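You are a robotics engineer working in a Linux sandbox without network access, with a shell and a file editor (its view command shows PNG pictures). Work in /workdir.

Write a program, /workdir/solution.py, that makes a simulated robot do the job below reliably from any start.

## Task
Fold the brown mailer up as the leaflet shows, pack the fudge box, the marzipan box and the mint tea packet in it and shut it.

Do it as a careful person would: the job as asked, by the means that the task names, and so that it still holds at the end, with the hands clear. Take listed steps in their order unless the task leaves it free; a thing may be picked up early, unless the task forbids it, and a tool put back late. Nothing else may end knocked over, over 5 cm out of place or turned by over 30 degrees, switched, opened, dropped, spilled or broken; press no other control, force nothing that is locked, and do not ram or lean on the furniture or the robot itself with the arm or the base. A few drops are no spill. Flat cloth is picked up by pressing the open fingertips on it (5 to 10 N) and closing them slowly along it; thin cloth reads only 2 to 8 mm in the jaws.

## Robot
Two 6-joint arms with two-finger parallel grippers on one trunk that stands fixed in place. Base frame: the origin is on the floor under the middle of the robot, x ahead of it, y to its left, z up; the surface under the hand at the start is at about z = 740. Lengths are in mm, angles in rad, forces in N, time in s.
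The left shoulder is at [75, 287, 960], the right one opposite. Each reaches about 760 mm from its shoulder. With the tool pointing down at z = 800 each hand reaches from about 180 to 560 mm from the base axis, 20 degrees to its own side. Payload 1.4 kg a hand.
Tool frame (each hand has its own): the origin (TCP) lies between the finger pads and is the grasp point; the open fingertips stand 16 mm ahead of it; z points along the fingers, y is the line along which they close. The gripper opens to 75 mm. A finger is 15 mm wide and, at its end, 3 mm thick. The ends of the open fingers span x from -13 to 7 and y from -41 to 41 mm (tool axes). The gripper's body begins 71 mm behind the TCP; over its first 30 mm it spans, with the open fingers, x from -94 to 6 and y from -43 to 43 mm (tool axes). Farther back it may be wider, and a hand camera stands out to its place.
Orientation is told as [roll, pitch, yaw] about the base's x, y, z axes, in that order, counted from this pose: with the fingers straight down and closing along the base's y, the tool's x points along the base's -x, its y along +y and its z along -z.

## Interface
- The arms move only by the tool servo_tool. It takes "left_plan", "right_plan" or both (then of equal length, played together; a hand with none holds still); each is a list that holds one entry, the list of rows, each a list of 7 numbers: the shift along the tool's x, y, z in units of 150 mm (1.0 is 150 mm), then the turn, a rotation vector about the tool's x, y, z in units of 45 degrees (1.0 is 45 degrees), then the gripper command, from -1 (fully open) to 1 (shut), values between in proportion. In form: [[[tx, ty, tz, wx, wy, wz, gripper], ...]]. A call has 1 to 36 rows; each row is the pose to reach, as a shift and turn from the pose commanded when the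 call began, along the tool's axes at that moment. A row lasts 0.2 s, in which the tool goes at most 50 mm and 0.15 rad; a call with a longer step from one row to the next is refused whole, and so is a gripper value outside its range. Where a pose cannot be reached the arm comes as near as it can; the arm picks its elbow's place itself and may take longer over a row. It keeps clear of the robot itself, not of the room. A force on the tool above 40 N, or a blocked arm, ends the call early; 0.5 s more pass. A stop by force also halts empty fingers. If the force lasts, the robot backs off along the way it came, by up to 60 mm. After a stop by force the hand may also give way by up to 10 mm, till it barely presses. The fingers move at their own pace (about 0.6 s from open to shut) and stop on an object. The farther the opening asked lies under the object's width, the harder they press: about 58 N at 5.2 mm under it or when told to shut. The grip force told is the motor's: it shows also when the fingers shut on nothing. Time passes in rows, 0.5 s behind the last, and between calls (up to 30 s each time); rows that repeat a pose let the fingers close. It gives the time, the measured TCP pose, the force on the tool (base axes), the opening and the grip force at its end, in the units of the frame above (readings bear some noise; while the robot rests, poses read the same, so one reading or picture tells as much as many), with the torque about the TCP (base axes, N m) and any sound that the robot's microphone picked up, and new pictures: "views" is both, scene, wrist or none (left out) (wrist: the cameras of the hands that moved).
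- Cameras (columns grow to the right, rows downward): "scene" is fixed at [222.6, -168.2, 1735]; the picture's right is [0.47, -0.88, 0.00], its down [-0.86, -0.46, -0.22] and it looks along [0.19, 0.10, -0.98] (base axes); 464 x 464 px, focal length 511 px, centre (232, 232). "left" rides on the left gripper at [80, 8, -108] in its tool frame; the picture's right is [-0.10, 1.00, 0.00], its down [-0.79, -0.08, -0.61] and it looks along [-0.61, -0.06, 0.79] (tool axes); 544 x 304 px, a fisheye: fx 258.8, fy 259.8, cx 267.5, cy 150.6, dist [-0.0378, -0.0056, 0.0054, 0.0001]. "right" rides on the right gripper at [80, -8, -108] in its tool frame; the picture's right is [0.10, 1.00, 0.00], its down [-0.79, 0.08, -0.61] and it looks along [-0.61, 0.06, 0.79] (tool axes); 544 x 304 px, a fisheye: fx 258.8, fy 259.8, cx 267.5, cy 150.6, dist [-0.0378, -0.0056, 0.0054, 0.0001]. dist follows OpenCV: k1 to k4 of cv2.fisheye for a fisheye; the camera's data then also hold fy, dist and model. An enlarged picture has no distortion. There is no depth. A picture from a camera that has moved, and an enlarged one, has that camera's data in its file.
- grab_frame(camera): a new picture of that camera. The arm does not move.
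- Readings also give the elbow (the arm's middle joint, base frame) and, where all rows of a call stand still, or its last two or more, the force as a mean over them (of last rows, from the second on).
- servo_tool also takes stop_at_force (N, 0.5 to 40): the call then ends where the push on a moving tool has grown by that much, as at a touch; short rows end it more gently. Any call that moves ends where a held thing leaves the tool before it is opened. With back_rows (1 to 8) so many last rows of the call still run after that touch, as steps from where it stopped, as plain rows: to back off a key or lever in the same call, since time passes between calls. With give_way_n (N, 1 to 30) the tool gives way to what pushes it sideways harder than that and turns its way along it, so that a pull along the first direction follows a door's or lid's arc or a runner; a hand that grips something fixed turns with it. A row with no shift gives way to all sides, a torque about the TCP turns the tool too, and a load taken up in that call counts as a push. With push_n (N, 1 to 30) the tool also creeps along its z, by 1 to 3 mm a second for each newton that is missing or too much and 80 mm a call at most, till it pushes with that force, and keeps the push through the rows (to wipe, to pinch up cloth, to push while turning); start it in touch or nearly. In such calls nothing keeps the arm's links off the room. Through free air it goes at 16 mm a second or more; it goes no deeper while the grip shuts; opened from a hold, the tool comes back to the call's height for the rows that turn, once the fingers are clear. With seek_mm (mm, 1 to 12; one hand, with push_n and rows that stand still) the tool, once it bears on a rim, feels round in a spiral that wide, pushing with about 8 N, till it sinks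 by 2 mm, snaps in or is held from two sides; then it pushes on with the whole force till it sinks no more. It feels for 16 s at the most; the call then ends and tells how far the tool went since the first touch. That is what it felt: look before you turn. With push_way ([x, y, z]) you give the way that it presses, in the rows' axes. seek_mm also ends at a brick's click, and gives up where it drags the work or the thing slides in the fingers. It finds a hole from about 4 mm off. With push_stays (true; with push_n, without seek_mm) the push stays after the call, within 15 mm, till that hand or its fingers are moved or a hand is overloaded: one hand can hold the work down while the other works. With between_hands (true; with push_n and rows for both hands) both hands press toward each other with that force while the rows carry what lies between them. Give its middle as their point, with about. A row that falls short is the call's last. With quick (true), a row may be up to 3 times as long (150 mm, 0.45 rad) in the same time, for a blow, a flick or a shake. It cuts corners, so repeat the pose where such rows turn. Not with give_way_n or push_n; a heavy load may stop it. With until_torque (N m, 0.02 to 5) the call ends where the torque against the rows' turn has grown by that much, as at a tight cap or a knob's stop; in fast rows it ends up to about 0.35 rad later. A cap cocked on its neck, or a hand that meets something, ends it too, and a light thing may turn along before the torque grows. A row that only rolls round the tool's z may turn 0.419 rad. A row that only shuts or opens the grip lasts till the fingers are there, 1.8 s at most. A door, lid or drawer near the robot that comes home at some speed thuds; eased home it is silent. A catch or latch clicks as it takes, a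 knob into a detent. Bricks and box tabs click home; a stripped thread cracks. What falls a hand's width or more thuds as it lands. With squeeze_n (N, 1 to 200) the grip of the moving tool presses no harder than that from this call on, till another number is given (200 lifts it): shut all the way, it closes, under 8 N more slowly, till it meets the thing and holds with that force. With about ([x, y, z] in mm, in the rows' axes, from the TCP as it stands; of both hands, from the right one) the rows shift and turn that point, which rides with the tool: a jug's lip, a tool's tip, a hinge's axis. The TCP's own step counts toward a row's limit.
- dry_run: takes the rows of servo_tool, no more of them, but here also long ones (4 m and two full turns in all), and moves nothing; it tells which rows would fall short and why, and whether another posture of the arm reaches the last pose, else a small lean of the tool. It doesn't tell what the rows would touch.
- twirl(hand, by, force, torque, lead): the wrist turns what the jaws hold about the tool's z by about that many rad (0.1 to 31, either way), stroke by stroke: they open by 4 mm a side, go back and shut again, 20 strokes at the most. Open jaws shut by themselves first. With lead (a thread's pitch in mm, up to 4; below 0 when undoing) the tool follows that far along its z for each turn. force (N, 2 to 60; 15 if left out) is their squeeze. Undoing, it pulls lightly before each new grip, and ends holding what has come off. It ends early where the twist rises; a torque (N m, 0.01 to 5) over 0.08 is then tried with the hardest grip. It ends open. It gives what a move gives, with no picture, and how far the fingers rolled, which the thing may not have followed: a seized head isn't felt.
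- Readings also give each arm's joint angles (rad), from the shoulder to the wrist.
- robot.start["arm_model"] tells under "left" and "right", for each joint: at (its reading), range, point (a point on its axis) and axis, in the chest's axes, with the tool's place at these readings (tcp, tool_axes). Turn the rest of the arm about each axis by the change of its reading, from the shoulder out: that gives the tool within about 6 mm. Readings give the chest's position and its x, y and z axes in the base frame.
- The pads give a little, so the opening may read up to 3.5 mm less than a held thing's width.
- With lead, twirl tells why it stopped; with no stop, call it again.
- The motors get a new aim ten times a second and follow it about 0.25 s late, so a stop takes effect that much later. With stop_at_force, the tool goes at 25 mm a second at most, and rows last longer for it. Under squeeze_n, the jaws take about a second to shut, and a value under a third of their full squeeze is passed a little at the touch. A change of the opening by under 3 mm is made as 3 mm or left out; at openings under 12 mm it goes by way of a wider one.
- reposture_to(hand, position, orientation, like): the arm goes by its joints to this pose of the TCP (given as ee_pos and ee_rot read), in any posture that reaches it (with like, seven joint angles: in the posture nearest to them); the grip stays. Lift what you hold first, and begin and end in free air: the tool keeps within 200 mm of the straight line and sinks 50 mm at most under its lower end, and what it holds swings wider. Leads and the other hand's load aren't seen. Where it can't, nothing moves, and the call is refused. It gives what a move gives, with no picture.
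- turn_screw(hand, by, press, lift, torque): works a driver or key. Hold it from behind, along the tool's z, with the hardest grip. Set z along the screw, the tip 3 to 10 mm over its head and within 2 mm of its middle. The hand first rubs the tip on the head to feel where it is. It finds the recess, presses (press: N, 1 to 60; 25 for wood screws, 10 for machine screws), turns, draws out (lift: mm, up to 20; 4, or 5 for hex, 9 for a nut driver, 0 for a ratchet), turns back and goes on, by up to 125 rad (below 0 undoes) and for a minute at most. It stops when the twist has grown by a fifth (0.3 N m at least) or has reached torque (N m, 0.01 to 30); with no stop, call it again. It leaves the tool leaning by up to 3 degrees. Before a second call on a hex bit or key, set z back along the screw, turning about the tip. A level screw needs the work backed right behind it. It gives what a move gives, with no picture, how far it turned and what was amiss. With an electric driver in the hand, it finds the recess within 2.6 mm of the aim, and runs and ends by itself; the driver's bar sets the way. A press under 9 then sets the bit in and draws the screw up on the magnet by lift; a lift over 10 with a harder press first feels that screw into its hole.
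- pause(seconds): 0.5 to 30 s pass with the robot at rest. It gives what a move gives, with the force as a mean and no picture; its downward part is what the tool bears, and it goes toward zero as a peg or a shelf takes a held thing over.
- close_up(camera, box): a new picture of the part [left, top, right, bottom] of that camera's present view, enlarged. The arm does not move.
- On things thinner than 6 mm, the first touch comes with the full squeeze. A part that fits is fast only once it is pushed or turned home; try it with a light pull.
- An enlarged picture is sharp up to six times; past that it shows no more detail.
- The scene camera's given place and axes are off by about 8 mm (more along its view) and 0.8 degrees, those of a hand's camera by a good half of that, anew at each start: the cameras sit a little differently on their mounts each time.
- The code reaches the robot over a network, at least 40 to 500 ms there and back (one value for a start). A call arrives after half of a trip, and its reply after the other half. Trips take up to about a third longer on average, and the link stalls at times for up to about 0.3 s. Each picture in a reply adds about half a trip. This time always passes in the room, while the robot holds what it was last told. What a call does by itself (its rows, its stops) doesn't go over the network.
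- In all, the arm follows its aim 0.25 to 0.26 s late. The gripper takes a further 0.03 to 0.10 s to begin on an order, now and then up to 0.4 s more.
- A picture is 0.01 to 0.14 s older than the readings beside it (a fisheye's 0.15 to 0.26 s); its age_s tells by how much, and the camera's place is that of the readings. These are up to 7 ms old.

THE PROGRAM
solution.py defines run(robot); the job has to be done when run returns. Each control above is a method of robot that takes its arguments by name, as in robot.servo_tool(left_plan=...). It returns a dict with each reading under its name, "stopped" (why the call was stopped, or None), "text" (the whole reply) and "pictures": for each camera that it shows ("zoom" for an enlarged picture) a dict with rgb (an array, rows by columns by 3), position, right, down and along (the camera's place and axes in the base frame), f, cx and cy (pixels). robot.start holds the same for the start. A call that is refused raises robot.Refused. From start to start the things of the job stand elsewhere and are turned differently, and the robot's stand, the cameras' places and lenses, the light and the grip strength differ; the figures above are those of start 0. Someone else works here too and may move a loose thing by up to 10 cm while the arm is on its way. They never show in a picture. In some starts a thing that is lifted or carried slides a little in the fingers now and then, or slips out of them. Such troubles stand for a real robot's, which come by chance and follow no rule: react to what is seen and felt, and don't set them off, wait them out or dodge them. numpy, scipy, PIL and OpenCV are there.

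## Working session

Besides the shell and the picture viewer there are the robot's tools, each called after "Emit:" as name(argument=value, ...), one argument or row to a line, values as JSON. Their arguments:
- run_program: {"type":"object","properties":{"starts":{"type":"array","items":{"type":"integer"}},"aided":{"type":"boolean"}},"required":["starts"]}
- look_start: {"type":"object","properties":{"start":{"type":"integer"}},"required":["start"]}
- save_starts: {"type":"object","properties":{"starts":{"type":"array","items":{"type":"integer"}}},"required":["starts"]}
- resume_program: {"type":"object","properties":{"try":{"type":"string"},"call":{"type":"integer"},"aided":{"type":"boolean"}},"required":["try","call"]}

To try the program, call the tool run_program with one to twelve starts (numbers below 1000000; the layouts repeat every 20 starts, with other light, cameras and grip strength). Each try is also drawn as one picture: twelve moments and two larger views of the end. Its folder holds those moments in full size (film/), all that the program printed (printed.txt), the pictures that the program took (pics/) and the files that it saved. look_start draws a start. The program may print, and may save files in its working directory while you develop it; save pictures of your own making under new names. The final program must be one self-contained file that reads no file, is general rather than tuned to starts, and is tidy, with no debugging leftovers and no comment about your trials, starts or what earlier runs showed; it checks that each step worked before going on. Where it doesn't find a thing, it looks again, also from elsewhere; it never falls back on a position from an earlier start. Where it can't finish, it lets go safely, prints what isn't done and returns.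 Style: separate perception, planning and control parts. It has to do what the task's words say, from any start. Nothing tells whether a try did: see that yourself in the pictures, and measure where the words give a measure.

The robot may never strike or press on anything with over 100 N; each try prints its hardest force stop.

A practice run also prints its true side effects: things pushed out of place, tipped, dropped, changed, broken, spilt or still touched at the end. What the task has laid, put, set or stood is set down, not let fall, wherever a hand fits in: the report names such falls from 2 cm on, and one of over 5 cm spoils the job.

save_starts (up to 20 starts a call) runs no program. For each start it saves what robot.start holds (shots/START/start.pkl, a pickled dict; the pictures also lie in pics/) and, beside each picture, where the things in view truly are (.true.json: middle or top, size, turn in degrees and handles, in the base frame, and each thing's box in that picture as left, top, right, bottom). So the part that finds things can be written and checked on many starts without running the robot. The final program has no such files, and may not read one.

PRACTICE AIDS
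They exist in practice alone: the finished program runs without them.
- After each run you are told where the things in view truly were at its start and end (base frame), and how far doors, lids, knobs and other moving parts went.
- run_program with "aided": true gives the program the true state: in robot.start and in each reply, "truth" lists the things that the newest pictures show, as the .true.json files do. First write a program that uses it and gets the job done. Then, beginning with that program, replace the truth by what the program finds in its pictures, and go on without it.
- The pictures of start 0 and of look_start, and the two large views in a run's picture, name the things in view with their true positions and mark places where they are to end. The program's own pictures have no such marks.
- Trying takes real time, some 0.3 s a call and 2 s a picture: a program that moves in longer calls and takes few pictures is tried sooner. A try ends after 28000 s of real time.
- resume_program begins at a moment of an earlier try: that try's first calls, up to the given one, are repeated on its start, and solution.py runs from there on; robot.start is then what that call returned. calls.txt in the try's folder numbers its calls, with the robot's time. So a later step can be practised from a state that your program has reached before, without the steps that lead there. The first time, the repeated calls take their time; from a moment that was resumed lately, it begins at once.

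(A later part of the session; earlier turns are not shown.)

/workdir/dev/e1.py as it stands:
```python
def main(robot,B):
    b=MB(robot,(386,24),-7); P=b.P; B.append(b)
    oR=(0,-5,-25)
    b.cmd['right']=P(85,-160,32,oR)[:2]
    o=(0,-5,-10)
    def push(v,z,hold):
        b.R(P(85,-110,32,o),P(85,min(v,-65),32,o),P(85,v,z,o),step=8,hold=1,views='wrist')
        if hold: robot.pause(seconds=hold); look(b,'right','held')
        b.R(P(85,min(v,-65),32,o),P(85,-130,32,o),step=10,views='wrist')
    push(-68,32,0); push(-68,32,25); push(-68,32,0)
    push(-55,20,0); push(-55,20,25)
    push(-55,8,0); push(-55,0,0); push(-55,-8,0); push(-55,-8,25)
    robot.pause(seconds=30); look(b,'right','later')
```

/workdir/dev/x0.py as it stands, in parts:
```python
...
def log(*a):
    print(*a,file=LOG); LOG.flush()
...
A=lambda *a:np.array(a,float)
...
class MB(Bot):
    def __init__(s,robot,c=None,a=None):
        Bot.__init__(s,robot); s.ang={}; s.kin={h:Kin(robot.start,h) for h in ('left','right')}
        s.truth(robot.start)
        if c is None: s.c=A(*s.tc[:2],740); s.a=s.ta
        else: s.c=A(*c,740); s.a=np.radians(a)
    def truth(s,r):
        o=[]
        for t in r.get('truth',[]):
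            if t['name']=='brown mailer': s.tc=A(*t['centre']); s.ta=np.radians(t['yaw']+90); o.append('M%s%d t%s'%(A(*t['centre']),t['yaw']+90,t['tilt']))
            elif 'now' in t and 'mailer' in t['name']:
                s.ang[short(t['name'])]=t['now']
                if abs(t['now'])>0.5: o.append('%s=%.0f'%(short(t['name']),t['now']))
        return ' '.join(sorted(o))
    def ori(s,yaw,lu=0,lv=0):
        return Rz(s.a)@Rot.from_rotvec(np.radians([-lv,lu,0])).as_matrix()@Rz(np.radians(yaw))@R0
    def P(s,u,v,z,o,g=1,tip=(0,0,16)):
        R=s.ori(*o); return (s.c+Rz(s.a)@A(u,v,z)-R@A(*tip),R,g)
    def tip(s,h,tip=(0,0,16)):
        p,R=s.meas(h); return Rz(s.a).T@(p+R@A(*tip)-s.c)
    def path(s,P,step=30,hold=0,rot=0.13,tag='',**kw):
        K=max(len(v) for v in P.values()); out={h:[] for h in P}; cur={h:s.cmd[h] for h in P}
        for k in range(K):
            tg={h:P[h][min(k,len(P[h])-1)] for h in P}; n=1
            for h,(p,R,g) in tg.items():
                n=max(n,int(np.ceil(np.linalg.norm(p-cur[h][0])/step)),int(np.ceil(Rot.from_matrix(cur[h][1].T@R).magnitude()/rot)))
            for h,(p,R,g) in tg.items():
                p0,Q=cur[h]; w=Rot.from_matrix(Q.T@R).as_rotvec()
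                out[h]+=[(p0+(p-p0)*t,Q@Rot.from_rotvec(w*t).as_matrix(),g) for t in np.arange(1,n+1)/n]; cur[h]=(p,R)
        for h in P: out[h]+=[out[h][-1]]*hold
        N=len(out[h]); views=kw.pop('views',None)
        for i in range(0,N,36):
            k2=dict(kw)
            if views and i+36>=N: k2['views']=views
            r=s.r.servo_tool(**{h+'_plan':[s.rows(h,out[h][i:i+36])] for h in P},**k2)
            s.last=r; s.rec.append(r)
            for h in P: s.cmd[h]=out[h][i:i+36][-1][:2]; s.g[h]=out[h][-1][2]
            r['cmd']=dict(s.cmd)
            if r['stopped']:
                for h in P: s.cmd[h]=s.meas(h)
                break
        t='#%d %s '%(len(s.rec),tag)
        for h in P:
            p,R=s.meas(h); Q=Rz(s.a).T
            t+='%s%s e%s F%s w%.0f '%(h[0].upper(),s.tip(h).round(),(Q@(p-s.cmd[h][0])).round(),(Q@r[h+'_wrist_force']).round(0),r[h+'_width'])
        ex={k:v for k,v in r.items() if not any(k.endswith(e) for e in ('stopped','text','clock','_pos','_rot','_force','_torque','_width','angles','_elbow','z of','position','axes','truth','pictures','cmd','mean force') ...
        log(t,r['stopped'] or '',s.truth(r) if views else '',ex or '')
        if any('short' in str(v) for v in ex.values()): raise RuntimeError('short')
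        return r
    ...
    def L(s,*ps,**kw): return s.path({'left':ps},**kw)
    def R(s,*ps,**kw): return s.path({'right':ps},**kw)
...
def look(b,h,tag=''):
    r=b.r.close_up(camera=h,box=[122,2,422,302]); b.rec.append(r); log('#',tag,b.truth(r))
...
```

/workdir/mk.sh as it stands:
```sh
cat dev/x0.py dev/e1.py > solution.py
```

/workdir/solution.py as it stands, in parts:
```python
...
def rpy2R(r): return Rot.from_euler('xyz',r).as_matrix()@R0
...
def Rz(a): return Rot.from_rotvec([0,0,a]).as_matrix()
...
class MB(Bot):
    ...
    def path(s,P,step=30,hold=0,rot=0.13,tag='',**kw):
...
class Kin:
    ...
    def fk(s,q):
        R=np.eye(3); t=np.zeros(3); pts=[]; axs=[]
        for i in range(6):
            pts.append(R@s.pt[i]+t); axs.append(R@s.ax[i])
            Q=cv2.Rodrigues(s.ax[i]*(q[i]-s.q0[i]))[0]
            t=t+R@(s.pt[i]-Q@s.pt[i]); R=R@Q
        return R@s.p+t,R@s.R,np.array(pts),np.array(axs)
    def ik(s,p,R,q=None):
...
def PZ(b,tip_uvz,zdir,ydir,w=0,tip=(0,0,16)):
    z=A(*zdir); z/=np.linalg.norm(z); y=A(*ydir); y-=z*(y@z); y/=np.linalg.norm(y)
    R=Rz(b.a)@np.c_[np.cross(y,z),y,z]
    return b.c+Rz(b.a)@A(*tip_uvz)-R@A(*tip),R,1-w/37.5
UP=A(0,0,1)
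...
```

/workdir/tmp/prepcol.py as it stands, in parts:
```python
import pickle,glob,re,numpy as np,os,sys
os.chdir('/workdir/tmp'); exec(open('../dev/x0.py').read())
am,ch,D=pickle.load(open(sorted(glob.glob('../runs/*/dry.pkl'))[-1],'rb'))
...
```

```bash
cd /workdir; python3 - <<'E'
s=open('dev/e1.py').read()
i=s.index('def main')
s=s[:i]+'''def main(robot,B):
    b=MB(robot,(386,22),-7); P=b.P; B.append(b)
    oR=(0,-5,-10); oL=(-45,0,25)
    b.cmd['right']=P(85,-130,32,oR)[:2]; b.cmd['left']=P(90,40,-18,oL)[:2]
    oL=(-20,0,30)
    b.L(P(90,40,40,oL),P(0,60,40,oL),P(0,60,15,oL),P(0,60,-15,oL),step=15,hold=1)
    T=(0,0,0)
    b.R(P(85,-130,80,oR),P(95,-84,85,(0,0,0),g=-0.3,tip=T),P(95,-84,40,(0,0,0),g=-0.3,tip=T),hold=1,views='both')
    b.R(P(95,-88,40,(0,0,0),g=1,tip=T),hold=4,views='wrist')
    def at(t,g=1):
        t=np.radians(t); return P(59+36*np.cos(t)-38*np.sin(t),-89,1.5+36*np.sin(t)+38*np.cos(t),(0,-0.3*np.degrees(t),0),g=g,tip=T)
    for t in (10,20,30,45,60):
        b.R(at(t-5),at(t),step=5,hold=1,views='wrist')
    robot.pause(seconds=8); look(b,'right')
    b.R(at(45),at(36),step=5,hold=1,views='wrist')
    b.R(at(36,-0.3),hold=3,views='both')
'''
open('dev/e1.py','w').write(s)
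E
sh mk.sh; tail -2 runs/027_start5/calls.txt
```

```text
44 200.6 s pause
45 200.7 s close_up
```

Emit:
resume_program(
  try="027_start5",
  call=42,
  aided=true,
)

```text
start 5: the program ran to its end; ended at 172 s after 2 calls; force stops 0; side effects: gift box is still touched; picture: runs/028_start5/film.png
truly, at the start (base frame, mm): brown mailer middle [386.0, 24.0, 741.0], turned -97.0 degrees; fudge box middle [598.0, 234.0, 749.0], turned -13.0 degrees; brown mailer inside top [390.0, 23.0, 743.0], turned -97.0 degrees; marzipan box middle [415.0, -254.0, 749.0], turned -15.0 degrees; mint tea packet middle [544.0, -218.0, 749.0], turned 103.0 degrees; waste strainer middle [361.0, 481.0, 765.0], turned -90.0 degrees; waste bowl middle [361.0, 571.0, 780.0], turned -90.0 degrees; brown mailer right inner wall middle [362.0, -169.0, 741.0], turned to 0.0 degrees (shut 90.0, open 0.0); brown mailer right front ear middle [283.0, -80.0, 741.0], turned to -0.0 degrees (shut 90.0, open 0.0); brown mailer right wall top middle [366.0, -135.0, 741.0], turned to 0.0 degrees (shut 90.0, open 0.0); brown mailer right outer wall middle [370.0, -100.0, 741.0], turned to -0.0 degrees (shut 90.0, open 0.0); thumb screw middle [451.0, 481.0, 779.0], turned -90.0 degrees; brown mailer right back ear middle [460.0, -103.0, 741.0], turned to 0.0 degrees (shut 90.0, open 0.0); waste gasket middle [451.0, 571.0, 765.0], turned -90.0 degrees; brown mailer front wall middle [297.0, 35.0, 741.0], turned to 0.0 degrees (shut 90.0, open 0.0); long slat middle [461.0, -353.0, 770.0], turned -180.0 degrees
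truly, at the end (base frame, mm): brown mailer middle [385.0, 18.0, 741.0], turned -97.0 degrees; fudge box middle [598.0, 234.0, 749.0], turned -13.0 degrees; brown mailer inside top [389.0, 18.0, 743.0], turned -97.0 degrees; marzipan box middle [415.0, -254.0, 749.0], turned -15.0 degrees; mint tea packet middle [544.0, -218.0, 749.0], turned 103.0 degrees; brown mailer left outer wall middle [400.0, 142.0, 742.0], turned to 0.0 degrees (shut 90.0, open 0.0); brown mailer back wall middle [476.0, 7.0, 741.0], turned to -0.0 degrees (shut 90.0, open 0.0); brown mailer left wall top middle [404.0, 177.0, 742.0], turned to -0.0 degrees (shut 90.0, open 0.0); brown mailer right back ear middle [464.0, -75.0, 767.0], turned to 105.2 degrees (shut 90.0, open 0.0); brown mailer lid middle [564.0, -3.0, 742.0], turned to 0.0 degrees (shut 90.0, open 0.0); brown mailer left front ear middle [311.0, 144.0, 742.0], turned to 0.0 degrees (shut 90.0, open 0.0); brown mailer left back ear middle [488.0, 123.0, 742.0], turned to 0.1 degrees (shut 90.0, open 0.0); brown mailer front wall middle [296.0, 29.0, 742.0], turned to 0.0 degrees (shut 90.0, open 0.0); brown mailer left inner wall middle [408.0, 211.0, 742.0], turned to -0.0 degrees (shut 90.0, open 0.0); brown mailer right lid wing middle [552.0, -108.0, 742.0], turned to 0.1 degrees (shut 90.0, open 0.0); brown mailer left lid wing middle [577.0, 101.0, 742.0], turned to 0.1 degrees (shut 90.0, open 0.0)
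truly, parts that move: brown mailer right inner wall turns from 90 (shut) to 0 (open) degrees: 0 at the start, 0 to 0 on the way, -0 at the end; brown mailer right front ear turns from 90 (shut) to 0 (open) degrees: -0 at the start, -0 to -0 on the way, -0 at the end; brown mailer right wall top turns from 90 (shut) to 0 (open) degrees: 0 at the start, 0 to 0 on the way, -0 at the end; brown mailer right outer wall turns from 90 (shut) to 0 (open) degrees: -0 at the start, -0 to -0 on the way, 0 at the end; brown mailer right back ear turns from 90 (shut) to 0 (open) degrees: 0 at the start, 0 to 172 on the way, 105.2 at the end; brown mailer front wall turns from 90 (shut) to 0 (open) degrees: 0 at the start, 0 to 0 on the way, 0 at the end; brown mailer back wall turns from 90 (shut) to 0 (open) degrees: -0 at the start, -0 to -0 on the way, -0 at the end; brown mailer left back ear turns from 90 (shut) to 0 (open) degrees: 0 at the start, 0 to 0.1 on the way, 0.1 at the end
```

```bash
cd /workdir; ./lg "" 200
```

```text
#1 L[-5 63 1] e[-5 3 15] F[-1 13 29] w0  
#2 R[97 -12 31] e[1 71 7] F[-3 -2 1] w48 M[385 18 741]-7 t0 Rbear=106 {'right hand out of reach, approached as far as the arm can': "row 4 (row 4: the arm can't take that pose from this posture; short
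```

```bash
cd /workdir; python3 - <<'E'
import re
s=open('dev/x0.py').read()
s=s.replace("""        else: s.c=A(*c,740); s.a=np.radians(a)
""","""        else: s.c=A(*c,740); s.a=np.radians(a)
        s.states=[]
        if robot.start['clock']>0.5:
            import glob
            best=None
            for f in sorted(glob.glob('/workdir/runs/*/state.pkl'))[::-1][:40]:
                for st in pickle.load(open(f,'rb')):
                    d=abs(st['clock']-robot.start['clock'])*3+sum(np.abs(A(*robot.start[h+'_ee_pos'])-st[h]).sum() for h in ('left','right'))
                    if best is None or d<best[0]: best=(d,st,f)
            if best:
                log('resume',round(best[0],1),best[2][14:18])
                if best[0]<3:
                    s.cmd=dict(best[1]['cmd']); s.g=dict(best[1]['g'])
                    if c is None: s.c,s.a=best[1]['ca']
    def save(s):
        r=s.last; s.states.append(dict(clock=r['clock'],left=A(*r['left_ee_pos']),right=A(*r['right_ee_pos']),cmd=dict(s.cmd),g=dict(s.g),ca=(s.c,s.a)))
        pickle.dump(s.states,open('state.pkl','wb'))
""")
s=s.replace("""        t='#%d %s '%(len(s.rec),tag)""","""        s.save()
        t='#%.1f %s '%(r['clock'],tag)""")
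s=s.replace("if c is None: s.c=A(*s.tc[:2],740); s.a=s.ta","if c is None: s.c=A(*getattr(s,'tc',A(0,0))[:2],740); s.a=getattr(s,'ta',0)")
open('dev/x0.py','w').write(s)
E
cat > lg <<'E'
#!/bin/bash
d=$(ls -d /workdir/runs/${1}* | tail -1); python3 - $d ${2:-220} <<'P'
import sys,re
d=sys.argv[1]; t=open(d+'/log.txt').read()
calls={}
try:
    for l in open(d+'/calls.txt'):
        w=l.split()
        if len(w)>3 and w[0].isdigit(): calls.setdefault(w[1],w[0])
except Exception: pass
t=re.sub(r' +',' ',t.replace('\n',' ')).replace('[ ','[').replace(' ]',']').replace('. ',' ').replace('.]',']').replace('-0 ','0 ')
for l in t.split('#'):
    m=re.match(r'(\d+\.\d) ',l)
    if m:
        c=min(calls,key=lambda k:abs(float(k)-float(m[1]))) if calls else None
        l=(calls[c] if c else m[1])+l[m.end()-1:]
    if l.strip(): print(l[:int(sys.argv[2])].rstrip())
P
E
cat runs/027_start5/calls.txt | tail -8; cat runs/028_start5/calls.txt | tail -3
```

```text
38 134.6 s servo_tool
39 137.6 s servo_tool
40 141.4 s servo_tool
41 167.0 s pause
42 167.0 s close_up
43 170.0 s servo_tool
44 200.6 s pause
45 200.7 s close_up
42 167.0 s close_up
43 170.8 s servo_tool
44 172.2 s servo_tool
```

Emit:
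resume_program(
  try="027_start5",
  call=43,
  aided=true,
)

```text
start 5: the program ran to its end; ended at 196 s after 12 calls; force stops 0; side effects: gift box is still touched; picture: runs/029_start5/film.png
truly, at the start (base frame, mm): brown mailer middle [386.0, 24.0, 741.0], turned -97.0 degrees; fudge box middle [598.0, 234.0, 749.0], turned -13.0 degrees; brown mailer inside top [390.0, 23.0, 743.0], turned -97.0 degrees; marzipan box middle [415.0, -254.0, 749.0], turned -15.0 degrees; mint tea packet middle [544.0, -218.0, 749.0], turned 103.0 degrees; waste strainer middle [361.0, 481.0, 765.0], turned -90.0 degrees; waste bowl middle [361.0, 571.0, 780.0], turned -90.0 degrees; brown mailer right inner wall middle [362.0, -169.0, 741.0], turned to 0.0 degrees (shut 90.0, open 0.0); brown mailer right front ear middle [283.0, -80.0, 741.0], turned to -0.0 degrees (shut 90.0, open 0.0); brown mailer right wall top middle [366.0, -135.0, 741.0], turned to 0.0 degrees (shut 90.0, open 0.0); brown mailer right outer wall middle [370.0, -100.0, 741.0], turned to -0.0 degrees (shut 90.0, open 0.0); thumb screw middle [451.0, 481.0, 779.0], turned -90.0 degrees; brown mailer right back ear middle [460.0, -103.0, 741.0], turned to 0.0 degrees (shut 90.0, open 0.0); waste gasket middle [451.0, 571.0, 765.0], turned -90.0 degrees; brown mailer front wall middle [297.0, 35.0, 741.0], turned to 0.0 degrees (shut 90.0, open 0.0); long slat middle [461.0, -353.0, 770.0], turned -180.0 degrees
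truly, at the end (base frame, mm): brown mailer middle [378.0, 13.0, 741.0], turned -100.0 degrees; fudge box middle [598.0, 234.0, 749.0], turned -13.0 degrees; brown mailer inside top [382.0, 12.0, 743.0], turned -100.0 degrees; marzipan box middle [415.0, -254.0, 749.0], turned -15.0 degrees; mint tea packet middle [544.0, -218.0, 749.0], turned 103.0 degrees; brown mailer right back ear middle [448.0, -88.0, 771.0], turned to 95.4 degrees (shut 90.0, open 0.0); brown mailer left outer wall middle [399.0, 136.0, 742.0], turned to 0.6 degrees (shut 90.0, open 0.0); brown mailer left wall top middle [405.0, 170.0, 742.0], turned to 0.0 degrees (shut 90.0, open 0.0); brown mailer back wall middle [467.0, -2.0, 745.0], turned to 6.5 degrees (shut 90.0, open 0.0); brown mailer left front ear middle [309.0, 142.0, 742.0], turned to 0.7 degrees (shut 90.0, open 0.0); brown mailer left back ear middle [485.0, 112.0, 745.0], turned to 0.1 degrees (shut 90.0, open 0.0); brown mailer right outer wall middle [357.0, -111.0, 742.0], turned to 0.2 degrees (shut 90.0, open 0.0); brown mailer right lid wing middle [538.0, -121.0, 755.0], turned to 0.1 degrees (shut 90.0, open 0.0); brown mailer front wall middle [289.0, 28.0, 742.0], turned to 0.0 degrees (shut 90.0, open 0.0); brown mailer left inner wall middle [410.0, 204.0, 743.0], turned to 0.0 degrees (shut 90.0, open 0.0); brown mailer right wall top middle [352.0, -145.0, 742.0], turned to -0.1 degrees (shut 90.0, open 0.0)
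truly, parts that move: brown mailer right inner wall turns from 90 (shut) to 0 (open) degrees: 0 at the start, 0 to 0 on the way, -0 at the end; brown mailer right front ear turns from 90 (shut) to 0 (open) degrees: -0 at the start, -0 to -0 on the way, -0 at the end; brown mailer right wall top turns from 90 (shut) to 0 (open) degrees: 0 at the start, -0.1 to 0 on the way, -0.1 at the end; brown mailer right outer wall turns from 90 (shut) to 0 (open) degrees: -0 at the start, -0 to 0.2 on the way, 0.2 at the end; brown mailer right back ear turns from 90 (shut) to 0 (open) degrees: 0 at the start, 0 to 172 on the way, 95.4 at the end; brown mailer front wall turns from 90 (shut) to 0 (open) degrees: 0 at the start, 0 to 0 on the way, 0 at the end; brown mailer back wall turns from 90 (shut) to 0 (open) degrees: -0 at the start, -0 to 22.5 on the way, 6.5 at the end; brown mailer left back ear turns from 90 (shut) to 0 (open) degrees: 0 at the start, 0 to 0.1 on the way, 0.1 at the end
```

```bash
cd /workdir; ./lg "" 200; sh mk.sh
```

```text
1 L[-6 59 1] e[-5 0 15] F[0 9 25] w0
2 R[93 -81 27] e[-2 3 3] F[-1 -1 2] w49 M[385 16 741]-7 t0 Rbear=104
3 R[93 -94 29] e[-2 -5 5] F[8 3 8] w2 M[385 16 741]-6 t0 Rbear=93
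4 R[90 -94 31] e[2 -4 2] F[8 3 5] w2 M[385 16 741]-6 t0 Rbear=93 bW=4
5 R[88 -93 33] e[6 -4 -1] F[10 2 2] w2 M[385 16 741]-6 t0 Rbear=93 bW=8
6 R[82 -96 35] e[8 -6 -2] F[11 2 -0] w2 M[383 15 741]-7 t0 Rbear=94 bW=11
7 R[72 -99 36] e[10 -10 -2] F[11 1 -3] w2 M[379 13 741]-9 t0 Rbear=94 bW=16
8 R[65 -100 37] e[15 -10 1] F[10 -1 -0] w2 M[378 13 741]-10 t0 Rbear=94 bW=22
 M[377 13 742]-10 t0 Rbear=94 bW=22
10 R[73 -101 37] e[4 -11 -1] F[-6 -8 -1] w2 Lfear=1 Lout=1 M[378 13 743]-10 t1 Rbear=94 bW=13
11 R[69 -89 38] e[0 0 1] F[-2 -2 2] w49 Lfear=1 Lout=1 M[378 13 741]-10 t0 Rbear=95 bW=6
```

```bash
cd /workdir
python3 - <<'E'
s=open('dev/e1.py').read()
i=s.index('def main')
s=s[:i]+'''def pinch_pose(b,h,a,d,psi,w,lam=0,N=0,T=0,g=1,sx=1):
    d=A(*d,0); psi=np.radians(psi); lam=np.radians(lam)
    y=d*np.cos(psi)+UP*np.sin(psi); n=UP*np.cos(psi)-d*np.sin(psi); e=np.cross(UP,d)
    z=-(n*np.cos(lam)+e*np.sin(lam))
    tip=(0,-sx*w/2,16)
    p,R,_=PZ(b,a,z,sx*y,w,tip)
    return FF(b,h,(p,R,g),[(-N*UP,tip),(T*n,(0,sx*w/2,16))])
def FF(b,h,pose,loads):
    p,R,g=pose; K=b.kin[h]
    q,m=K.ik(p,R,A(*b.last[h+'_joint angles'])[[0,1,3,4,5,6]])
    if m<0.05: log('margin',round(m,2),q)
    _,_,pts,axs=K.fk(q)
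    tau=sum(np.cross(axs,p+R@A(*at)-pts)@(Rz(b.a)@A(*f))/1000 for f,at in loads)
    p2,R2,_,_=K.fk(q+tau/A(320,320,320,15,15,10))
    return p2,R2,g
def main(robot,B):
    b=MB(robot); P=b.P; B.append(b)
    h='right'; a=A(-50,-30,3); d=(-1,0)
    Q=lambda dz,psi,w,**k: pinch_pose(b,h,a+dz*UP,d,psi,w,sx=1,**k)
    b.path({'left':[(A(280,400,1000),rpy2R([0,0,0.4]),-1)],'right':[Q(120,-2,75,g=-1)]})
    b.R(Q(30,-2,75,g=-1),Q(10,-2,75,g=-1),step=20,hold=1,views='wrist')
    b.R(Q(0,-2,75,g=-1),Q(-3,-2,75,g=-1,N=20,T=-10),step=5,hold=1,views='wrist')
    b.R(Q(-3,-2,72,N=20,T=-8),hold=5,views='wrist',squeeze_n=15)
    for t in (5,10,15,20,30,40,45):
        e=A(62*np.cos(np.radians(t))+9,62*np.sin(np.radians(t))-3)
        b.R(Q(-3,np.degrees(np.arctan2(e[1],e[0])),np.hypot(*e),N=25,T=min(5,t/3)),step=5,hold=1,views='wrist')
    robot.pause(seconds=5)
    b.R(Q(-3,np.degrees(np.arctan2(e[1],e[0])),np.hypot(*e),N=10,g=-1),hold=2,views='wrist')
    b.R(Q(40,20,75,g=-1),hold=2,views='both')
'''
open('dev/e1.py','w').write(s)
E
sh mk.sh; python3 - <<'E'
import sys,pickle,os
os.chdir('/workdir/tmp')
exec(open('/workdir/solution.py').read())
class Rb: start=pickle.load(open('/workdir/shots/5/start.pkl','rb'))
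b=MB(Rb,(386,24),-7)
for sx in (1,-1):
  for psi in (0,20,35,45):
    p,R,g=pinch_pose(b,'right',A(-50,-30,3),(-1,0),psi,70,sx=sx)
    q,m=b.kin['right'].ik(p,R); print(sx,psi,q.round(2).tolist(),round(m,2))
E
```

```text
1 0 [0.96, 0.83, 1.57, 0.74, 1.57, -0.49] 0.79
1 20 [0.84, 1.01, 1.22, 1.12, 1.29, -0.64] 0.42
1 35 [0.76, 1.26, 0.79, 1.51, 1.11, -0.79] 0.03
1 45 [0.72, 1.49, 0.4, 1.83, 1.02, -0.91] -0.3
-1 0 [0.84, 0.61, 1.99, 0.55, 1.57, 2.54] -0.48
-1 20 [0.71, 0.78, 1.67, 0.93, 1.32, 2.37] -0.31
-1 35 [0.62, 0.98, 1.37, 1.27, 1.17, 2.22] -0.16
-1 45 [0.58, 1.16, 1.11, 1.53, 1.1, 2.11] -0.05
```

```bash
cd /workdir; python3 - <<'E'
import sys,pickle,os
os.chdir('/workdir/tmp')
exec(open('/workdir/solution.py').read())
class Rb: start=pickle.load(open('/workdir/shots/5/start.pkl','rb'))
b=MB(Rb,(386,24),-7)
np.set_printoptions(precision=2)
for lam in (15,30):
  for psi in (0,20,35,45):
    p,R,g=pinch_pose(b,'right',A(-50,-30,3),(-1,0),psi,70,lam=lam)
    q,m=b.kin['right'].ik(p,R); print(lam,psi,q,round(m,2))
E
sed -i 's/pinch_pose(b,h,a+dz\*UP,d,psi,w,sx=1,\*\*k)/pinch_pose(b,h,a+dz*UP,d,psi,w,sx=1,lam=max(0,psi)*0.5,**k)/' dev/e1.py; sh mk.sh
```

```text
15 0 [ 0.9   0.64  1.9   0.37  1.44 -0.53] 1.15
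15 20 [ 0.77  0.8   1.59  0.76  1.14 -0.64] 0.78
15 35 [ 0.68  1.01  1.26  1.12  0.95 -0.76] 0.42
15 45 [ 0.64  1.21  0.95  1.41  0.85 -0.86] 0.12
30 0 [ 0.83  0.53  2.18 -0.01  1.28 -0.55] 0.87
30 20 [ 0.69  0.67  1.89  0.39  0.98 -0.6 ] 0.94
30 35 [ 0.61  0.84  1.61  0.73  0.79 -0.69] 0.75
30 45 [ 0.57  1.    1.38  1.01  0.68 -0.78] 0.53
```

Emit:
run_program(
  starts=[5],
  aided=true,
)

```text
start 5: the program ran to its end; ended at 27 s after 14 calls; force stops 0; side effects: none; picture: runs/030_start5/film.png
truly, at the start (base frame, mm): brown mailer middle [386.0, 24.0, 741.0], turned -97.0 degrees; fudge box middle [598.0, 234.0, 749.0], turned -13.0 degrees; brown mailer inside top [390.0, 23.0, 743.0], turned -97.0 degrees; marzipan box middle [415.0, -254.0, 749.0], turned -15.0 degrees; mint tea packet middle [544.0, -218.0, 749.0], turned 103.0 degrees; waste strainer middle [361.0, 481.0, 765.0], turned -90.0 degrees; waste bowl middle [361.0, 571.0, 780.0], turned -90.0 degrees; brown mailer right inner wall middle [362.0, -169.0, 741.0], turned to 0.0 degrees (shut 90.0, open 0.0); brown mailer right front ear middle [283.0, -80.0, 741.0], turned to -0.0 degrees (shut 90.0, open 0.0); brown mailer right wall top middle [366.0, -135.0, 741.0], turned to 0.0 degrees (shut 90.0, open 0.0); brown mailer right outer wall middle [370.0, -100.0, 741.0], turned to -0.0 degrees (shut 90.0, open 0.0); thumb screw middle [451.0, 481.0, 779.0], turned -90.0 degrees; brown mailer right back ear middle [460.0, -103.0, 741.0], turned to 0.0 degrees (shut 90.0, open 0.0); waste gasket middle [451.0, 571.0, 765.0], turned -90.0 degrees; brown mailer front wall middle [297.0, 35.0, 741.0], turned to 0.0 degrees (shut 90.0, open 0.0); long slat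 middle [461.0, -353.0, 770.0], turned -180.0 degrees
truly, at the end (base frame, mm): brown mailer middle [386.0, 24.0, 742.0], turned -97.0 degrees; fudge box middle [598.0, 234.0, 749.0], turned -13.0 degrees; brown mailer inside top [390.0, 23.0, 743.0], turned -97.0 degrees; marzipan box middle [415.0, -254.0, 749.0], turned -15.0 degrees; mint tea packet middle [544.0, -218.0, 749.0], turned 103.0 degrees; brown mailer front wall middle [298.0, 34.0, 750.0], turned to 16.4 degrees (shut 90.0, open 0.0); brown mailer right front ear middle [284.0, -81.0, 750.0], turned to 0.0 degrees (shut 90.0, open 0.0); brown mailer right outer wall middle [371.0, -101.0, 742.0], turned to 0.0 degrees (shut 90.0, open 0.0); brown mailer left front ear middle [313.0, 150.0, 750.0], turned to 0.0 degrees (shut 90.0, open 0.0); brown mailer right wall top middle [366.0, -135.0, 742.0], turned to -0.0 degrees (shut 90.0, open 0.0); brown mailer back wall middle [476.0, 12.0, 742.0], turned to -0.0 degrees (shut 90.0, open 0.0); brown mailer left outer wall middle [401.0, 148.0, 742.0], turned to 0.0 degrees (shut 90.0, open 0.0); brown mailer right inner wall middle [362.0, -169.0, 742.0], turned to -0.0 degrees (shut 90.0, open 0.0); brown mailer right back ear middle [460.0, -103.0, 742.0], turned to 0.0 degrees (shut 90.0, open 0.0); brown mailer left wall top middle [406.0, 182.0, 742.0], turned to -0.0 degrees (shut 90.0, open 0.0); brown mailer left back ear middle [489.0, 128.0, 742.0], turned to 0.0 degrees (shut 90.0, open 0.0)
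truly, parts that move: brown mailer right inner wall turns from 90 (shut) to 0 (open) degrees: 0 at the start, 0 to 0 on the way, -0 at the end; brown mailer right front ear turns from 90 (shut) to 0 (open) degrees: -0 at the start, -0 to -0 on the way, 0 at the end; brown mailer right wall top turns from 90 (shut) to 0 (open) degrees: 0 at the start, 0 to 0 on the way, -0 at the end; brown mailer right outer wall turns from 90 (shut) to 0 (open) degrees: -0 at the start, -0 to -0 on the way, 0 at the end; brown mailer right back ear turns from 90 (shut) to 0 (open) degrees: 0 at the start, 0 to 0 on the way, 0 at the end; brown mailer front wall turns from 90 (shut) to 0 (open) degrees: 0 at the start, 0 to 39.6 on the way, 16.4 at the end; brown mailer left front ear turns from 90 (shut) to 0 (open) degrees: -0 at the start, -0 to -0 on the way, 0 at the end; brown mailer left outer wall turns from 90 (shut) to 0 (open) degrees: -0 at the start, -0 to -0 on the way, 0 at the end
```

```bash
cd /workdir; ./lg "" 200
```

```text
1 L[-151 362 243] e[0 2 -1] F[-2 -1 -3] w75 R[-91 -32 123] e[-4 -2 2] F[-4 -6 -0] w75
2 R[-89 -30 14] e[-2 0 2] F[0 0 3] w75 M[386 24 741]-7 t0
3 R[-96 -34 -3] e[2 -10 17] F[3 2 32] w74 M[386 24 741]-7 t0
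4 R[-98 -34 -3] e[-1 -9 16] F[-2 0 29] w60 M[383 24 742]-7 t0
5 R[-96 -32 2] e[3 -5 15] F[-6 2 27] w60 M[383 24 742]-7 t0 fW=2
6 R[-96 -32 5] e[-1 -4 14] F[-4 3 27] w60 M[383 24 742]-7 t0 fW=7
7 R[-95 -31 9] e[-5 -1 14] F[-4 2 26] w60 M[383 24 742]-7 t0 fW=12
8 R[-92 -31 12] e[-9 0 16] F[-5 0 26] w60 M[383 24 741]-7 t0 fW=16
9 R[-90 -30 18] e[-19 1 21] F[-4 0 27] w59 M[383 24 741]-7 t0 fW=26
10 R[-86 -29 24] e[-28 2 29] F[-4 0 26] w59 M[383 24 741]-7 t0 fW=35
11 R[-83 -29 26] e[-31 2 33] F[-5 0 27] w59 M[383 24 741]-7 t0 fW=40
13 R[-88 -28 33] e[-20 3 25] F[-3 -1 16] w74 M[383 24 742]-7 t0 fW=16
14 R[-88 -31 55] e[-3 -1 -1] F[5 5 -2] w75 M[386 24 742]-7 t0 fW=16
```

```bash
cd /workdir; cat tmp/show.py | head -30; python3 tmp/show.py - right 3 0.8
```

```text
import sys,glob,os
from PIL import Image,ImageDraw
run=sorted(glob.glob('/workdir/runs/*'))[-1] if sys.argv[1]=='-' else sorted(glob.glob('/workdir/runs/%s*'%sys.argv[1]))[-1]
cams=sys.argv[2].split(','); cols=int(sys.argv[3]); sc=float(sys.argv[4])
fs=[f for f in sorted(glob.glob(run+'/pics/*.png')) if any(f.endswith(c+'.png') for c in cams)]
if len(sys.argv)>5:
    sel=set()
    for a in sys.argv[5:]:
        if '-' in a: x,y=a.split('-'); sel|=set(range(int(x),int(y)+1))
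        else: sel.add(int(a))
    fs=[f for f in fs if int(os.path.basename(f).split('_')[0]) in sel]
ims=[Image.open(f).convert('RGB') for f in fs]
ims=[i.resize((int(i.width*sc),int(i.height*sc)),Image.LANCZOS) for i in ims]
for i,f in zip(ims,fs): ImageDraw.Draw(i).text((3,3),os.path.basename(f)[:-4],fill=(255,255,0))
w=max(i.width for i in ims); rows=[ims[k:k+cols] for k in range(0,len(ims),cols)]
M=Image.new('RGB',(max(sum(i.width for i in r) for r in rows),sum(max(i.height for i in r) for r in rows))); y=0
for r in rows:
    x=0
    for i in r: M.paste(i,(x,y)); x+=i.width
    y+=max(i.height for i in r)
M.save('/workdir/tmp/a.png'); print(M.size)
(1305, 1215)
```

View /workdir/tmp/a.png

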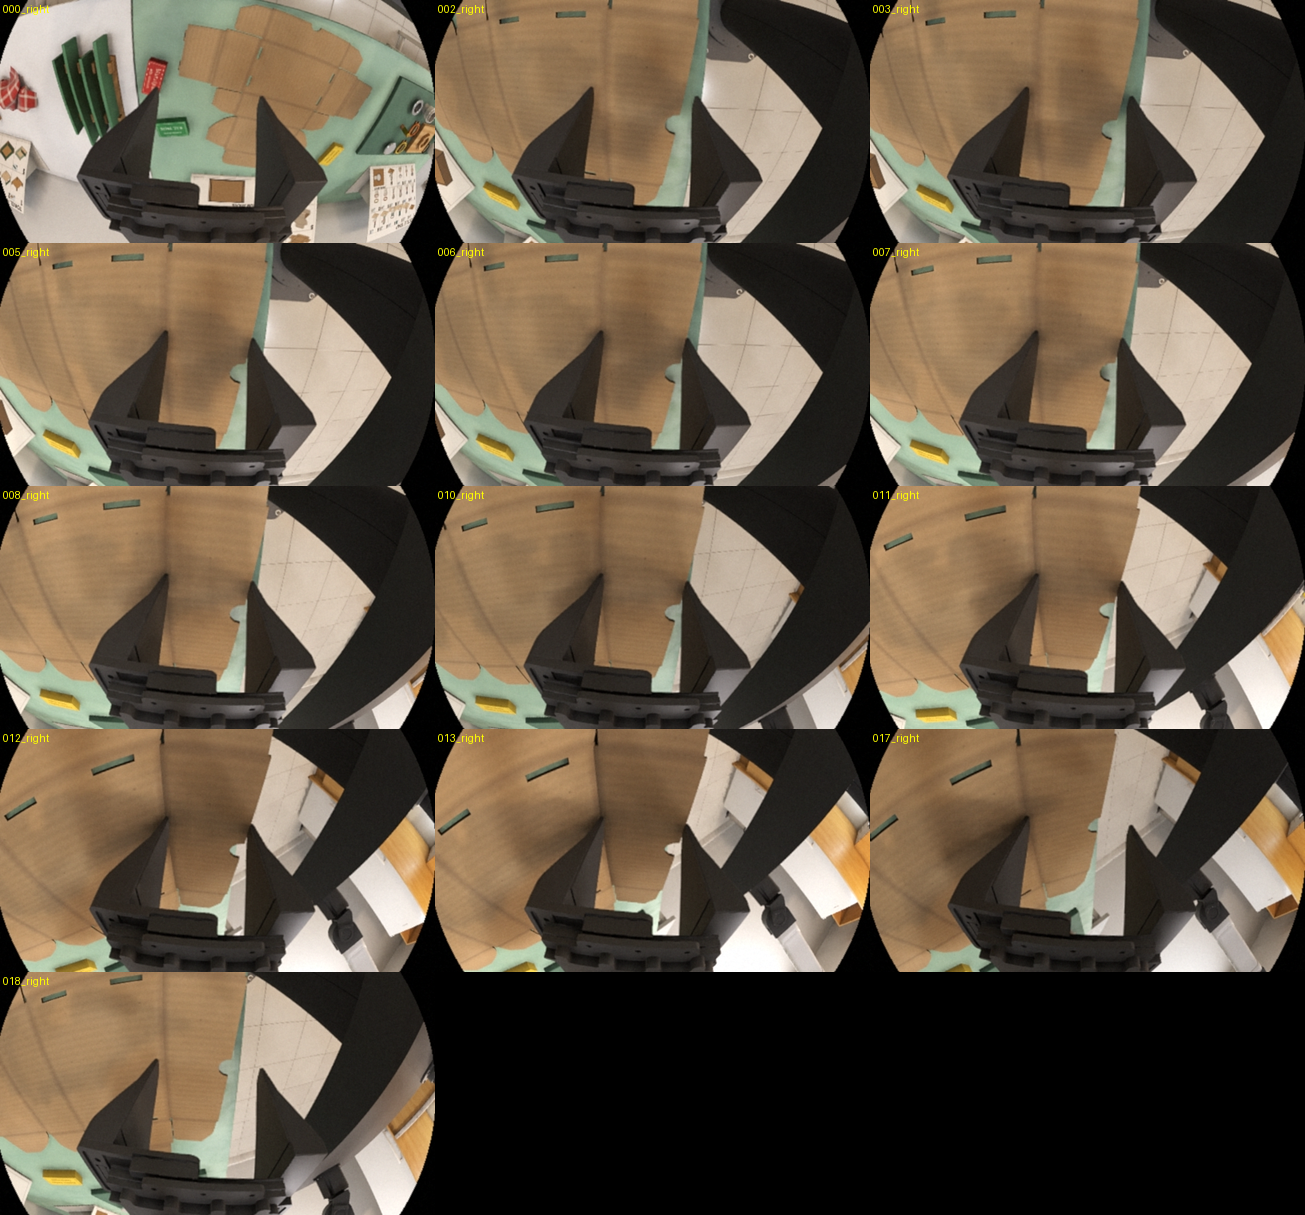

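```bash
cd /workdir
python3 - <<'E'
s=open('dev/x0.py').read()
s=s.replace("t+='%s%s e%s F%s w%.0f '%(h[0].upper(),s.tip(h).round(),(Q@(p-s.cmd[h][0])).round(),(Q@r[h+'_wrist_force']).round(0),r[h+'_width'])",
"t+='%s%s r%.0f F%s w%.0f/%.0f '%(h[0].upper(),s.tip(h).round(),np.degrees(Rot.from_matrix(R@s.cmd[h][1].T).magnitude()),(Q@r[h+'_wrist_force']).round(0),r[h+'_width'],r[h+'_finger_force'])")
e=open('dev/e1.py').read()
s+=e[e.index('def pinch_pose'):e.index('def main')]
open('dev/x0.py','w').write(s)
open('dev/e1.py','w').write('''
def G(w): return 1-w/37.5
def see(b,h): return dict(views='wrist')
def ratchet(b,h,hinge,d,L,sx,lamk,top=50,sq=10,N=25,cycles=5):
    hinge=A(*hinge,3); D=A(*d,0)
    Q=lambda off,dz,psi,w,**k: pinch_pose(b,h,hinge-off*D+dz*UP,d,psi,w,sx=sx,lam=max(0,psi)*lamk,**k)
    mv=lambda *p,**k: b.path({h:p},**k)
    span=L
    for c in range(cycles):
        w=min(75,span+16); off=(w-span)/2; p0=-2.5 if c==0 else 0
        if c==0: mv(Q(off,60,p0,w,g=G(w)))
        mv(Q(off,15,p0,w,g=G(w)),step=20,hold=1)
        mv(Q(off,0,p0,w,g=G(w)),Q(off,-3,p0,w,g=G(w),N=N,T=-3*(c==0)),step=5,hold=1)
        r=mv(Q(off,-3,p0,w,N=N,T=-3*(c==0)),hold=5,views='wrist',squeeze_n=sq if c==0 else 25)
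        w=r[h+'_width']+1
        if w<8: return Q
        r=mv(*[Q(0,-3,t,w,N=N,T=min(3,t/5)) for t in np.arange(5,top+1,5)],step=6,hold=10,views='wrist')
        w=r[h+'_width']+1
        if w<8: return Q
        mv(Q(0,-3,top*0.5,w,N=N),step=6)
        span=w*0.88
        mv(Q(8,5,top*0.4,min(75,w+16),g=G(min(75,w+16))),hold=1,views='wrist')
def main(robot,B):
    b=MB(robot); P=b.P; B.append(b)
    h='right'
    b.path({'left':[(A(280,400,1000),rpy2R([0,0,0.4]),-1)]})
    Q=ratchet(b,h,(-59,-30),(-1,0),62,1,0.5)
    b.R(Q(0,3,0,3,N=10),hold=2,squeeze_n=200,views='wrist')
    for t in (20,35,45,52):
        b.R(Q(0,3,t,3,N=10),hold=1,views='wrist')
    robot.pause(seconds=6)
    b.R(Q(0,3,0,3,N=5),hold=1,views='wrist')
    b.R(Q(10,10,0,30,g=G(30)),Q(10,90,0,30,g=G(30)),hold=1,views='wrist')
''')
E
sh mk.sh
```

```text
(no output)
```

Emit:
run_program(
  starts=[5],
  aided=true,
)

```text
start 5: the program ran to its end; ended at 50 s after 19 calls; force stops 2, the hardest at 60 N; side effects: none; picture: runs/031_start5/film.png
truly, at the start (base frame, mm): brown mailer middle [386.0, 24.0, 741.0], turned -97.0 degrees; fudge box middle [598.0, 234.0, 749.0], turned -13.0 degrees; brown mailer inside top [390.0, 23.0, 743.0], turned -97.0 degrees; marzipan box middle [415.0, -254.0, 749.0], turned -15.0 degrees; mint tea packet middle [544.0, -218.0, 749.0], turned 103.0 degrees; waste strainer middle [361.0, 481.0, 765.0], turned -90.0 degrees; waste bowl middle [361.0, 571.0, 780.0], turned -90.0 degrees; brown mailer right inner wall middle [362.0, -169.0, 741.0], turned to 0.0 degrees (shut 90.0, open 0.0); brown mailer right front ear middle [283.0, -80.0, 741.0], turned to -0.0 degrees (shut 90.0, open 0.0); brown mailer right wall top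 middle [366.0, -135.0, 741.0], turned to 0.0 degrees (shut 90.0, open 0.0); brown mailer right outer wall middle [370.0, -100.0, 741.0], turned to -0.0 degrees (shut 90.0, open 0.0); thumb screw middle [451.0, 481.0, 779.0], turned -90.0 degrees; brown mailer right back ear middle [460.0, -103.0, 741.0], turned to 0.0 degrees (shut 90.0, open 0.0); waste gasket middle [451.0, 571.0, 765.0], turned -90.0 degrees; brown mailer front wall middle [297.0, 35.0, 741.0], turned to 0.0 degrees (shut 90.0, open 0.0); long slat middle [461.0, -353.0, 770.0], turned -180.0 degrees
truly, at the end (base frame, mm): brown mailer middle [391.0, 14.0, 742.0], turned -100.0 degrees; fudge box middle [598.0, 234.0, 749.0], turned -13.0 degrees; brown mailer inside top [395.0, 13.0, 743.0], turned -100.0 degrees; marzipan box middle [413.0, -270.0, 749.0], turned 1.0 degrees; mint tea packet middle [537.0, -238.0, 749.0], turned 100.0 degrees; brown mailer front wall middle [322.0, 26.0, 771.0], turned to 68.8 degrees (shut 90.0, open 0.0); brown mailer right front ear middle [302.0, -89.0, 769.0], turned to -1.4 degrees (shut 90.0, open 0.0); brown mailer left front ear middle [343.0, 140.0, 770.0], turned to 0.0 degrees (shut 90.0, open 0.0); brown mailer right outer wall middle [370.0, -110.0, 742.0], turned to -0.0 degrees (shut 90.0, open 0.0); brown mailer right wall top middle [364.0, -144.0, 742.0], turned to 0.5 degrees (shut 90.0, open 0.0); brown mailer left outer wall middle [413.0, 137.0, 742.0], turned to 0.0 degrees (shut 90.0, open 0.0); brown mailer back wall middle [481.0, -2.0, 742.0], turned to -0.0 degrees (shut 90.0, open 0.0); brown mailer right back ear middle [459.0, -116.0, 742.0], turned to 1.1 degrees (shut 90.0, open 0.0); brown mailer right inner wall middle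 [358.0, -178.0, 742.0], turned to 0.1 degrees (shut 90.0, open 0.0); brown mailer left wall top middle [419.0, 171.0, 742.0], turned to 0.0 degrees (shut 90.0, open 0.0); brown mailer left back ear middle [499.0, 113.0, 742.0], turned to 0.1 degrees (shut 90.0, open 0.0)
truly, parts that move: brown mailer right inner wall turns from 90 (shut) to 0 (open) degrees: 0 at the start, 0 to 0.1 on the way, 0.1 at the end; brown mailer right front ear turns from 90 (shut) to 0 (open) degrees: -0 at the start, -1.4 to -0 on the way, -1.4 at the end; brown mailer right wall top turns from 90 (shut) to 0 (open) degrees: 0 at the start, 0 to 0.5 on the way, 0.5 at the end; brown mailer right outer wall turns from 90 (shut) to 0 (open) degrees: -0 at the start, -0 to 2.4 on the way, -0 at the end; brown mailer right back ear turns from 90 (shut) to 0 (open) degrees: 0 at the start, 0 to 2.3 on the way, 1.1 at the end; brown mailer front wall turns from 90 (shut) to 0 (open) degrees: 0 at the start, 0 to 118.5 on the way, 68.8 at the end; brown mailer left front ear turns from 90 (shut) to 0 (open) degrees: -0 at the start, -0 to -0 on the way, 0 at the end; brown mailer left outer wall turns from 90 (shut) to 0 (open) degrees: -0 at the start, -0 to 0.1 on the way, 0 at the end
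```

```bash
cd /workdir; ./lg "" 200
```

```text
1 L[-151 363 242] r2 F[0 0 -2] w75/0
2 R[-93 -33 63] r2 F[-3 -5 0] w75/0
3 R[-92 -30 19] r1 F[-1 0 3] w75/0
4 R[-98 -34 -3] r3 F[5 0 29] w74/0
5 R[-103 -34 -3] r3 F[0 0 30] w58/6 M[381 24 742]-8 t0
6 R[-81 -28 32] r16 F[0 0 31] w58/10 M[381 24 741]-8 t0 fW=52
7 R[-96 -32 17] r8 F[0 2 30] w58/10
8 R[-94 -31 22] r2 F[0 1 0] w75/0 M[385 23 742]-7 t0 fW=19
9 R[-88 -31 17] r1 F[3 7 -2] w69/0
10 R[-90 -34 -0] r4 F[-1 -1 28] w69/0
11 R[-72 -32 -1] r8 F[4 3 26] w2/28 M[380 24 741]-7 t0 fW=81
12 R[-61 -31 4] r2 F[-4 -3 6] w2/27 M[385 22 741]-8 t0 fW=85
13 R[-42 -44 7] r7 F[-4 2 19] w2/52 M[404 5 745]-10 t2 Rbear=2 Rout=2 fW=97
14 R[-40 -53 5] r11 F[0 9 29] w3/52 M[407 -6 745]-12 t2 Rbear=2 Rfear=-1 Rout=2 fW=109
15 R[-34 -58 14] r0 F[1 7 15] w3/52 stopped in row 3 (right hand): the force on the tool passed its limit at 49 N (the readings are from after the stop); the commanded pose is now the measured one M[4
16 R[-33 -62 11] r0 F[4 7 10] w3/52 stopped in row 4 (right hand): the force on the tool passed its limit at 60 N (the readings are from after the stop); the commanded pose is now the measured one M[4
18 R[-69 -43 6] r4 F[0 -4 14] w2/53 M[378 9 742]-9 t0 Rbear=1 Rfear=-1 fW=88 {'stops so far': '2, the hardest at 60 N'}
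19 R[-65 -28 83] r1 F[1 0 -3] w30/0 M[391 14 742]-10 t0 Rbear=1 Rfear=-1 fW=69 {'stops so far': '2, the hardest at 60 N'}
```

```bash
cd /workdir
cat >> dev/x0.py <<'E'
def G(w): return 1-w/37.5
def W(b,p): return b.c+Rz(b.a)@A(*p)
def turn(b,pose,pt,axis,deg,shift=(0,0,0)):
    Q=Rot.from_rotvec(Rz(b.a)@A(*axis)*np.radians(deg)).as_matrix(); o=W(b,pt)
    return o+Q@(pose[0]-o)+Rz(b.a)@A(*shift),Q@pose[1],pose[2]
def load(b,h,pose,*loads,M=None):
    p,R,g=pose; K=b.kin[h]
    q,m=K.ik(p,R,A(*b.last[h+'_joint angles'])[[0,1,3,4,5,6]])
    _,_,pts,axs=K.fk(q); tau=np.zeros(6)
    for f,at in loads: tau+=np.cross(axs,W(b,at)-pts)@(Rz(b.a)@A(*f))/1000
    if M is not None: tau+=axs@(Rz(b.a)@A(*M))
    q=q+tau/A(320,320,320,15,15,10); m=min(m,np.minimum(q-K.lim[:,0],K.lim[:,1]-q).min())
    if m<0.03: log('margin',round(m,2),q)
    p2,R2,_,_=K.fk(q)
    return p2,R2,g
def jaw(b,at,d,lam,w,sx,g=None,finger=0):
    d=A(*d,0); l=np.radians(lam); z=-(UP*np.cos(l)+np.cross(UP,d)*np.sin(l))
    p,R,_=PZ(b,at,z,sx*d,w,(0,0,16)); xc=0 if abs(lam)<3 else (6 if R[2,0]<0 else -7)
    return p-R[:,0]*xc,R,G(w) if g is None else g
def gg(pose,g): return pose[0],pose[1],g
def pinch(b,h,hinge,d,L,sx,lam,top,sq=10,N=25,hold=15):
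    H=A(*hinge,3); D=A(*d,0); ax=np.cross(D,UP); mv=lambda *p,**k: b.path({h:p},**k)
    w=min(75,L+16)
    J=lambda dz,g=None: turn(b,jaw(b,H+D*L/2+UP*dz,d,lam,w,sx,g),H,ax,-2.5)
    mv(J(60)); mv(J(12),step=20,hold=1)
    press=lambda p,T: load(b,h,p,(-N*UP,H),(T*UP,H+D*L))
    mv(J(0),press(J(-3),-3),step=5,hold=1)
    r=mv(press(J(-3,1),-3),hold=4,views='wrist',squeeze_n=sq)
    R=lambda t,g=1,dz=-3: turn(b,J(0,g),H,ax,t,UP*dz)
    mv(*[press(R(t),min(3,t/5)) for t in np.arange(5,top+1,5)],step=6,hold=hold,views='wrist')
    mv(R(top-5,G(75),8),R(top-15,G(75),15),hold=1,views='wrist')
def take(b,h,hinge,d,span,sx,lam,N=20,z=0):
    H=A(*hinge,3+z); D=A(*d,0); mv=lambda *p,**k: b.path({h:p},**k)
    w=min(75,span+16); J=lambda s,dz,w,g=None: jaw(b,H+D*s+UP*dz,d,lam,w,sx,g)
    press=lambda p: load(b,h,p,(-N*UP,H))
    mv(J(span/2,15,w),step=20,hold=1); mv(J(span/2,0,w),press(J(span/2,-3,w)),step=5,hold=1)
    mv(*[press(J(s/2,-3,s)) for s in np.arange(span-4,0,-7)],press(J(0,-3,0)),step=20,hold=2,views='wrist',squeeze_n=200)
    return J(0,0,0)
E
cat > dev/e1.py <<'E'
def main(robot,B):
    b=MB(robot); P=b.P; B.append(b)
    h='right'
    b.path({'left':[(A(280,400,1000),rpy2R([0,0,0.4]),-1)]})
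    pinch(b,h,(-59,-30),(-1,0),62,1,20,45)
    g=take(b,h,(-59,-30),(-1,0),57,1,20)
    H=A(-59,-30,1.5)
    for ts in ((0,),(10,20,30),(40,),(50,),(57,)):
        b.R(*[load(b,h,turn(b,g,H,(0,1,0),t),(-10*UP,H),M=(0,0.3,0)) for t in ts],hold=1,views='wrist')
    robot.pause(seconds=6)
    b.R(*[turn(b,g,H,(0,1,0),t) for t in (40,20,0)],hold=1,views='wrist')
    b.R(turn(b,gg(g,G(30)),H,(0,1,0),0,(0,0,10)),turn(b,gg(g,G(30)),H,(0,1,0),0,(0,0,90)),hold=1,views='wrist')
E
sh mk.sh
```

```text
(no output)
```

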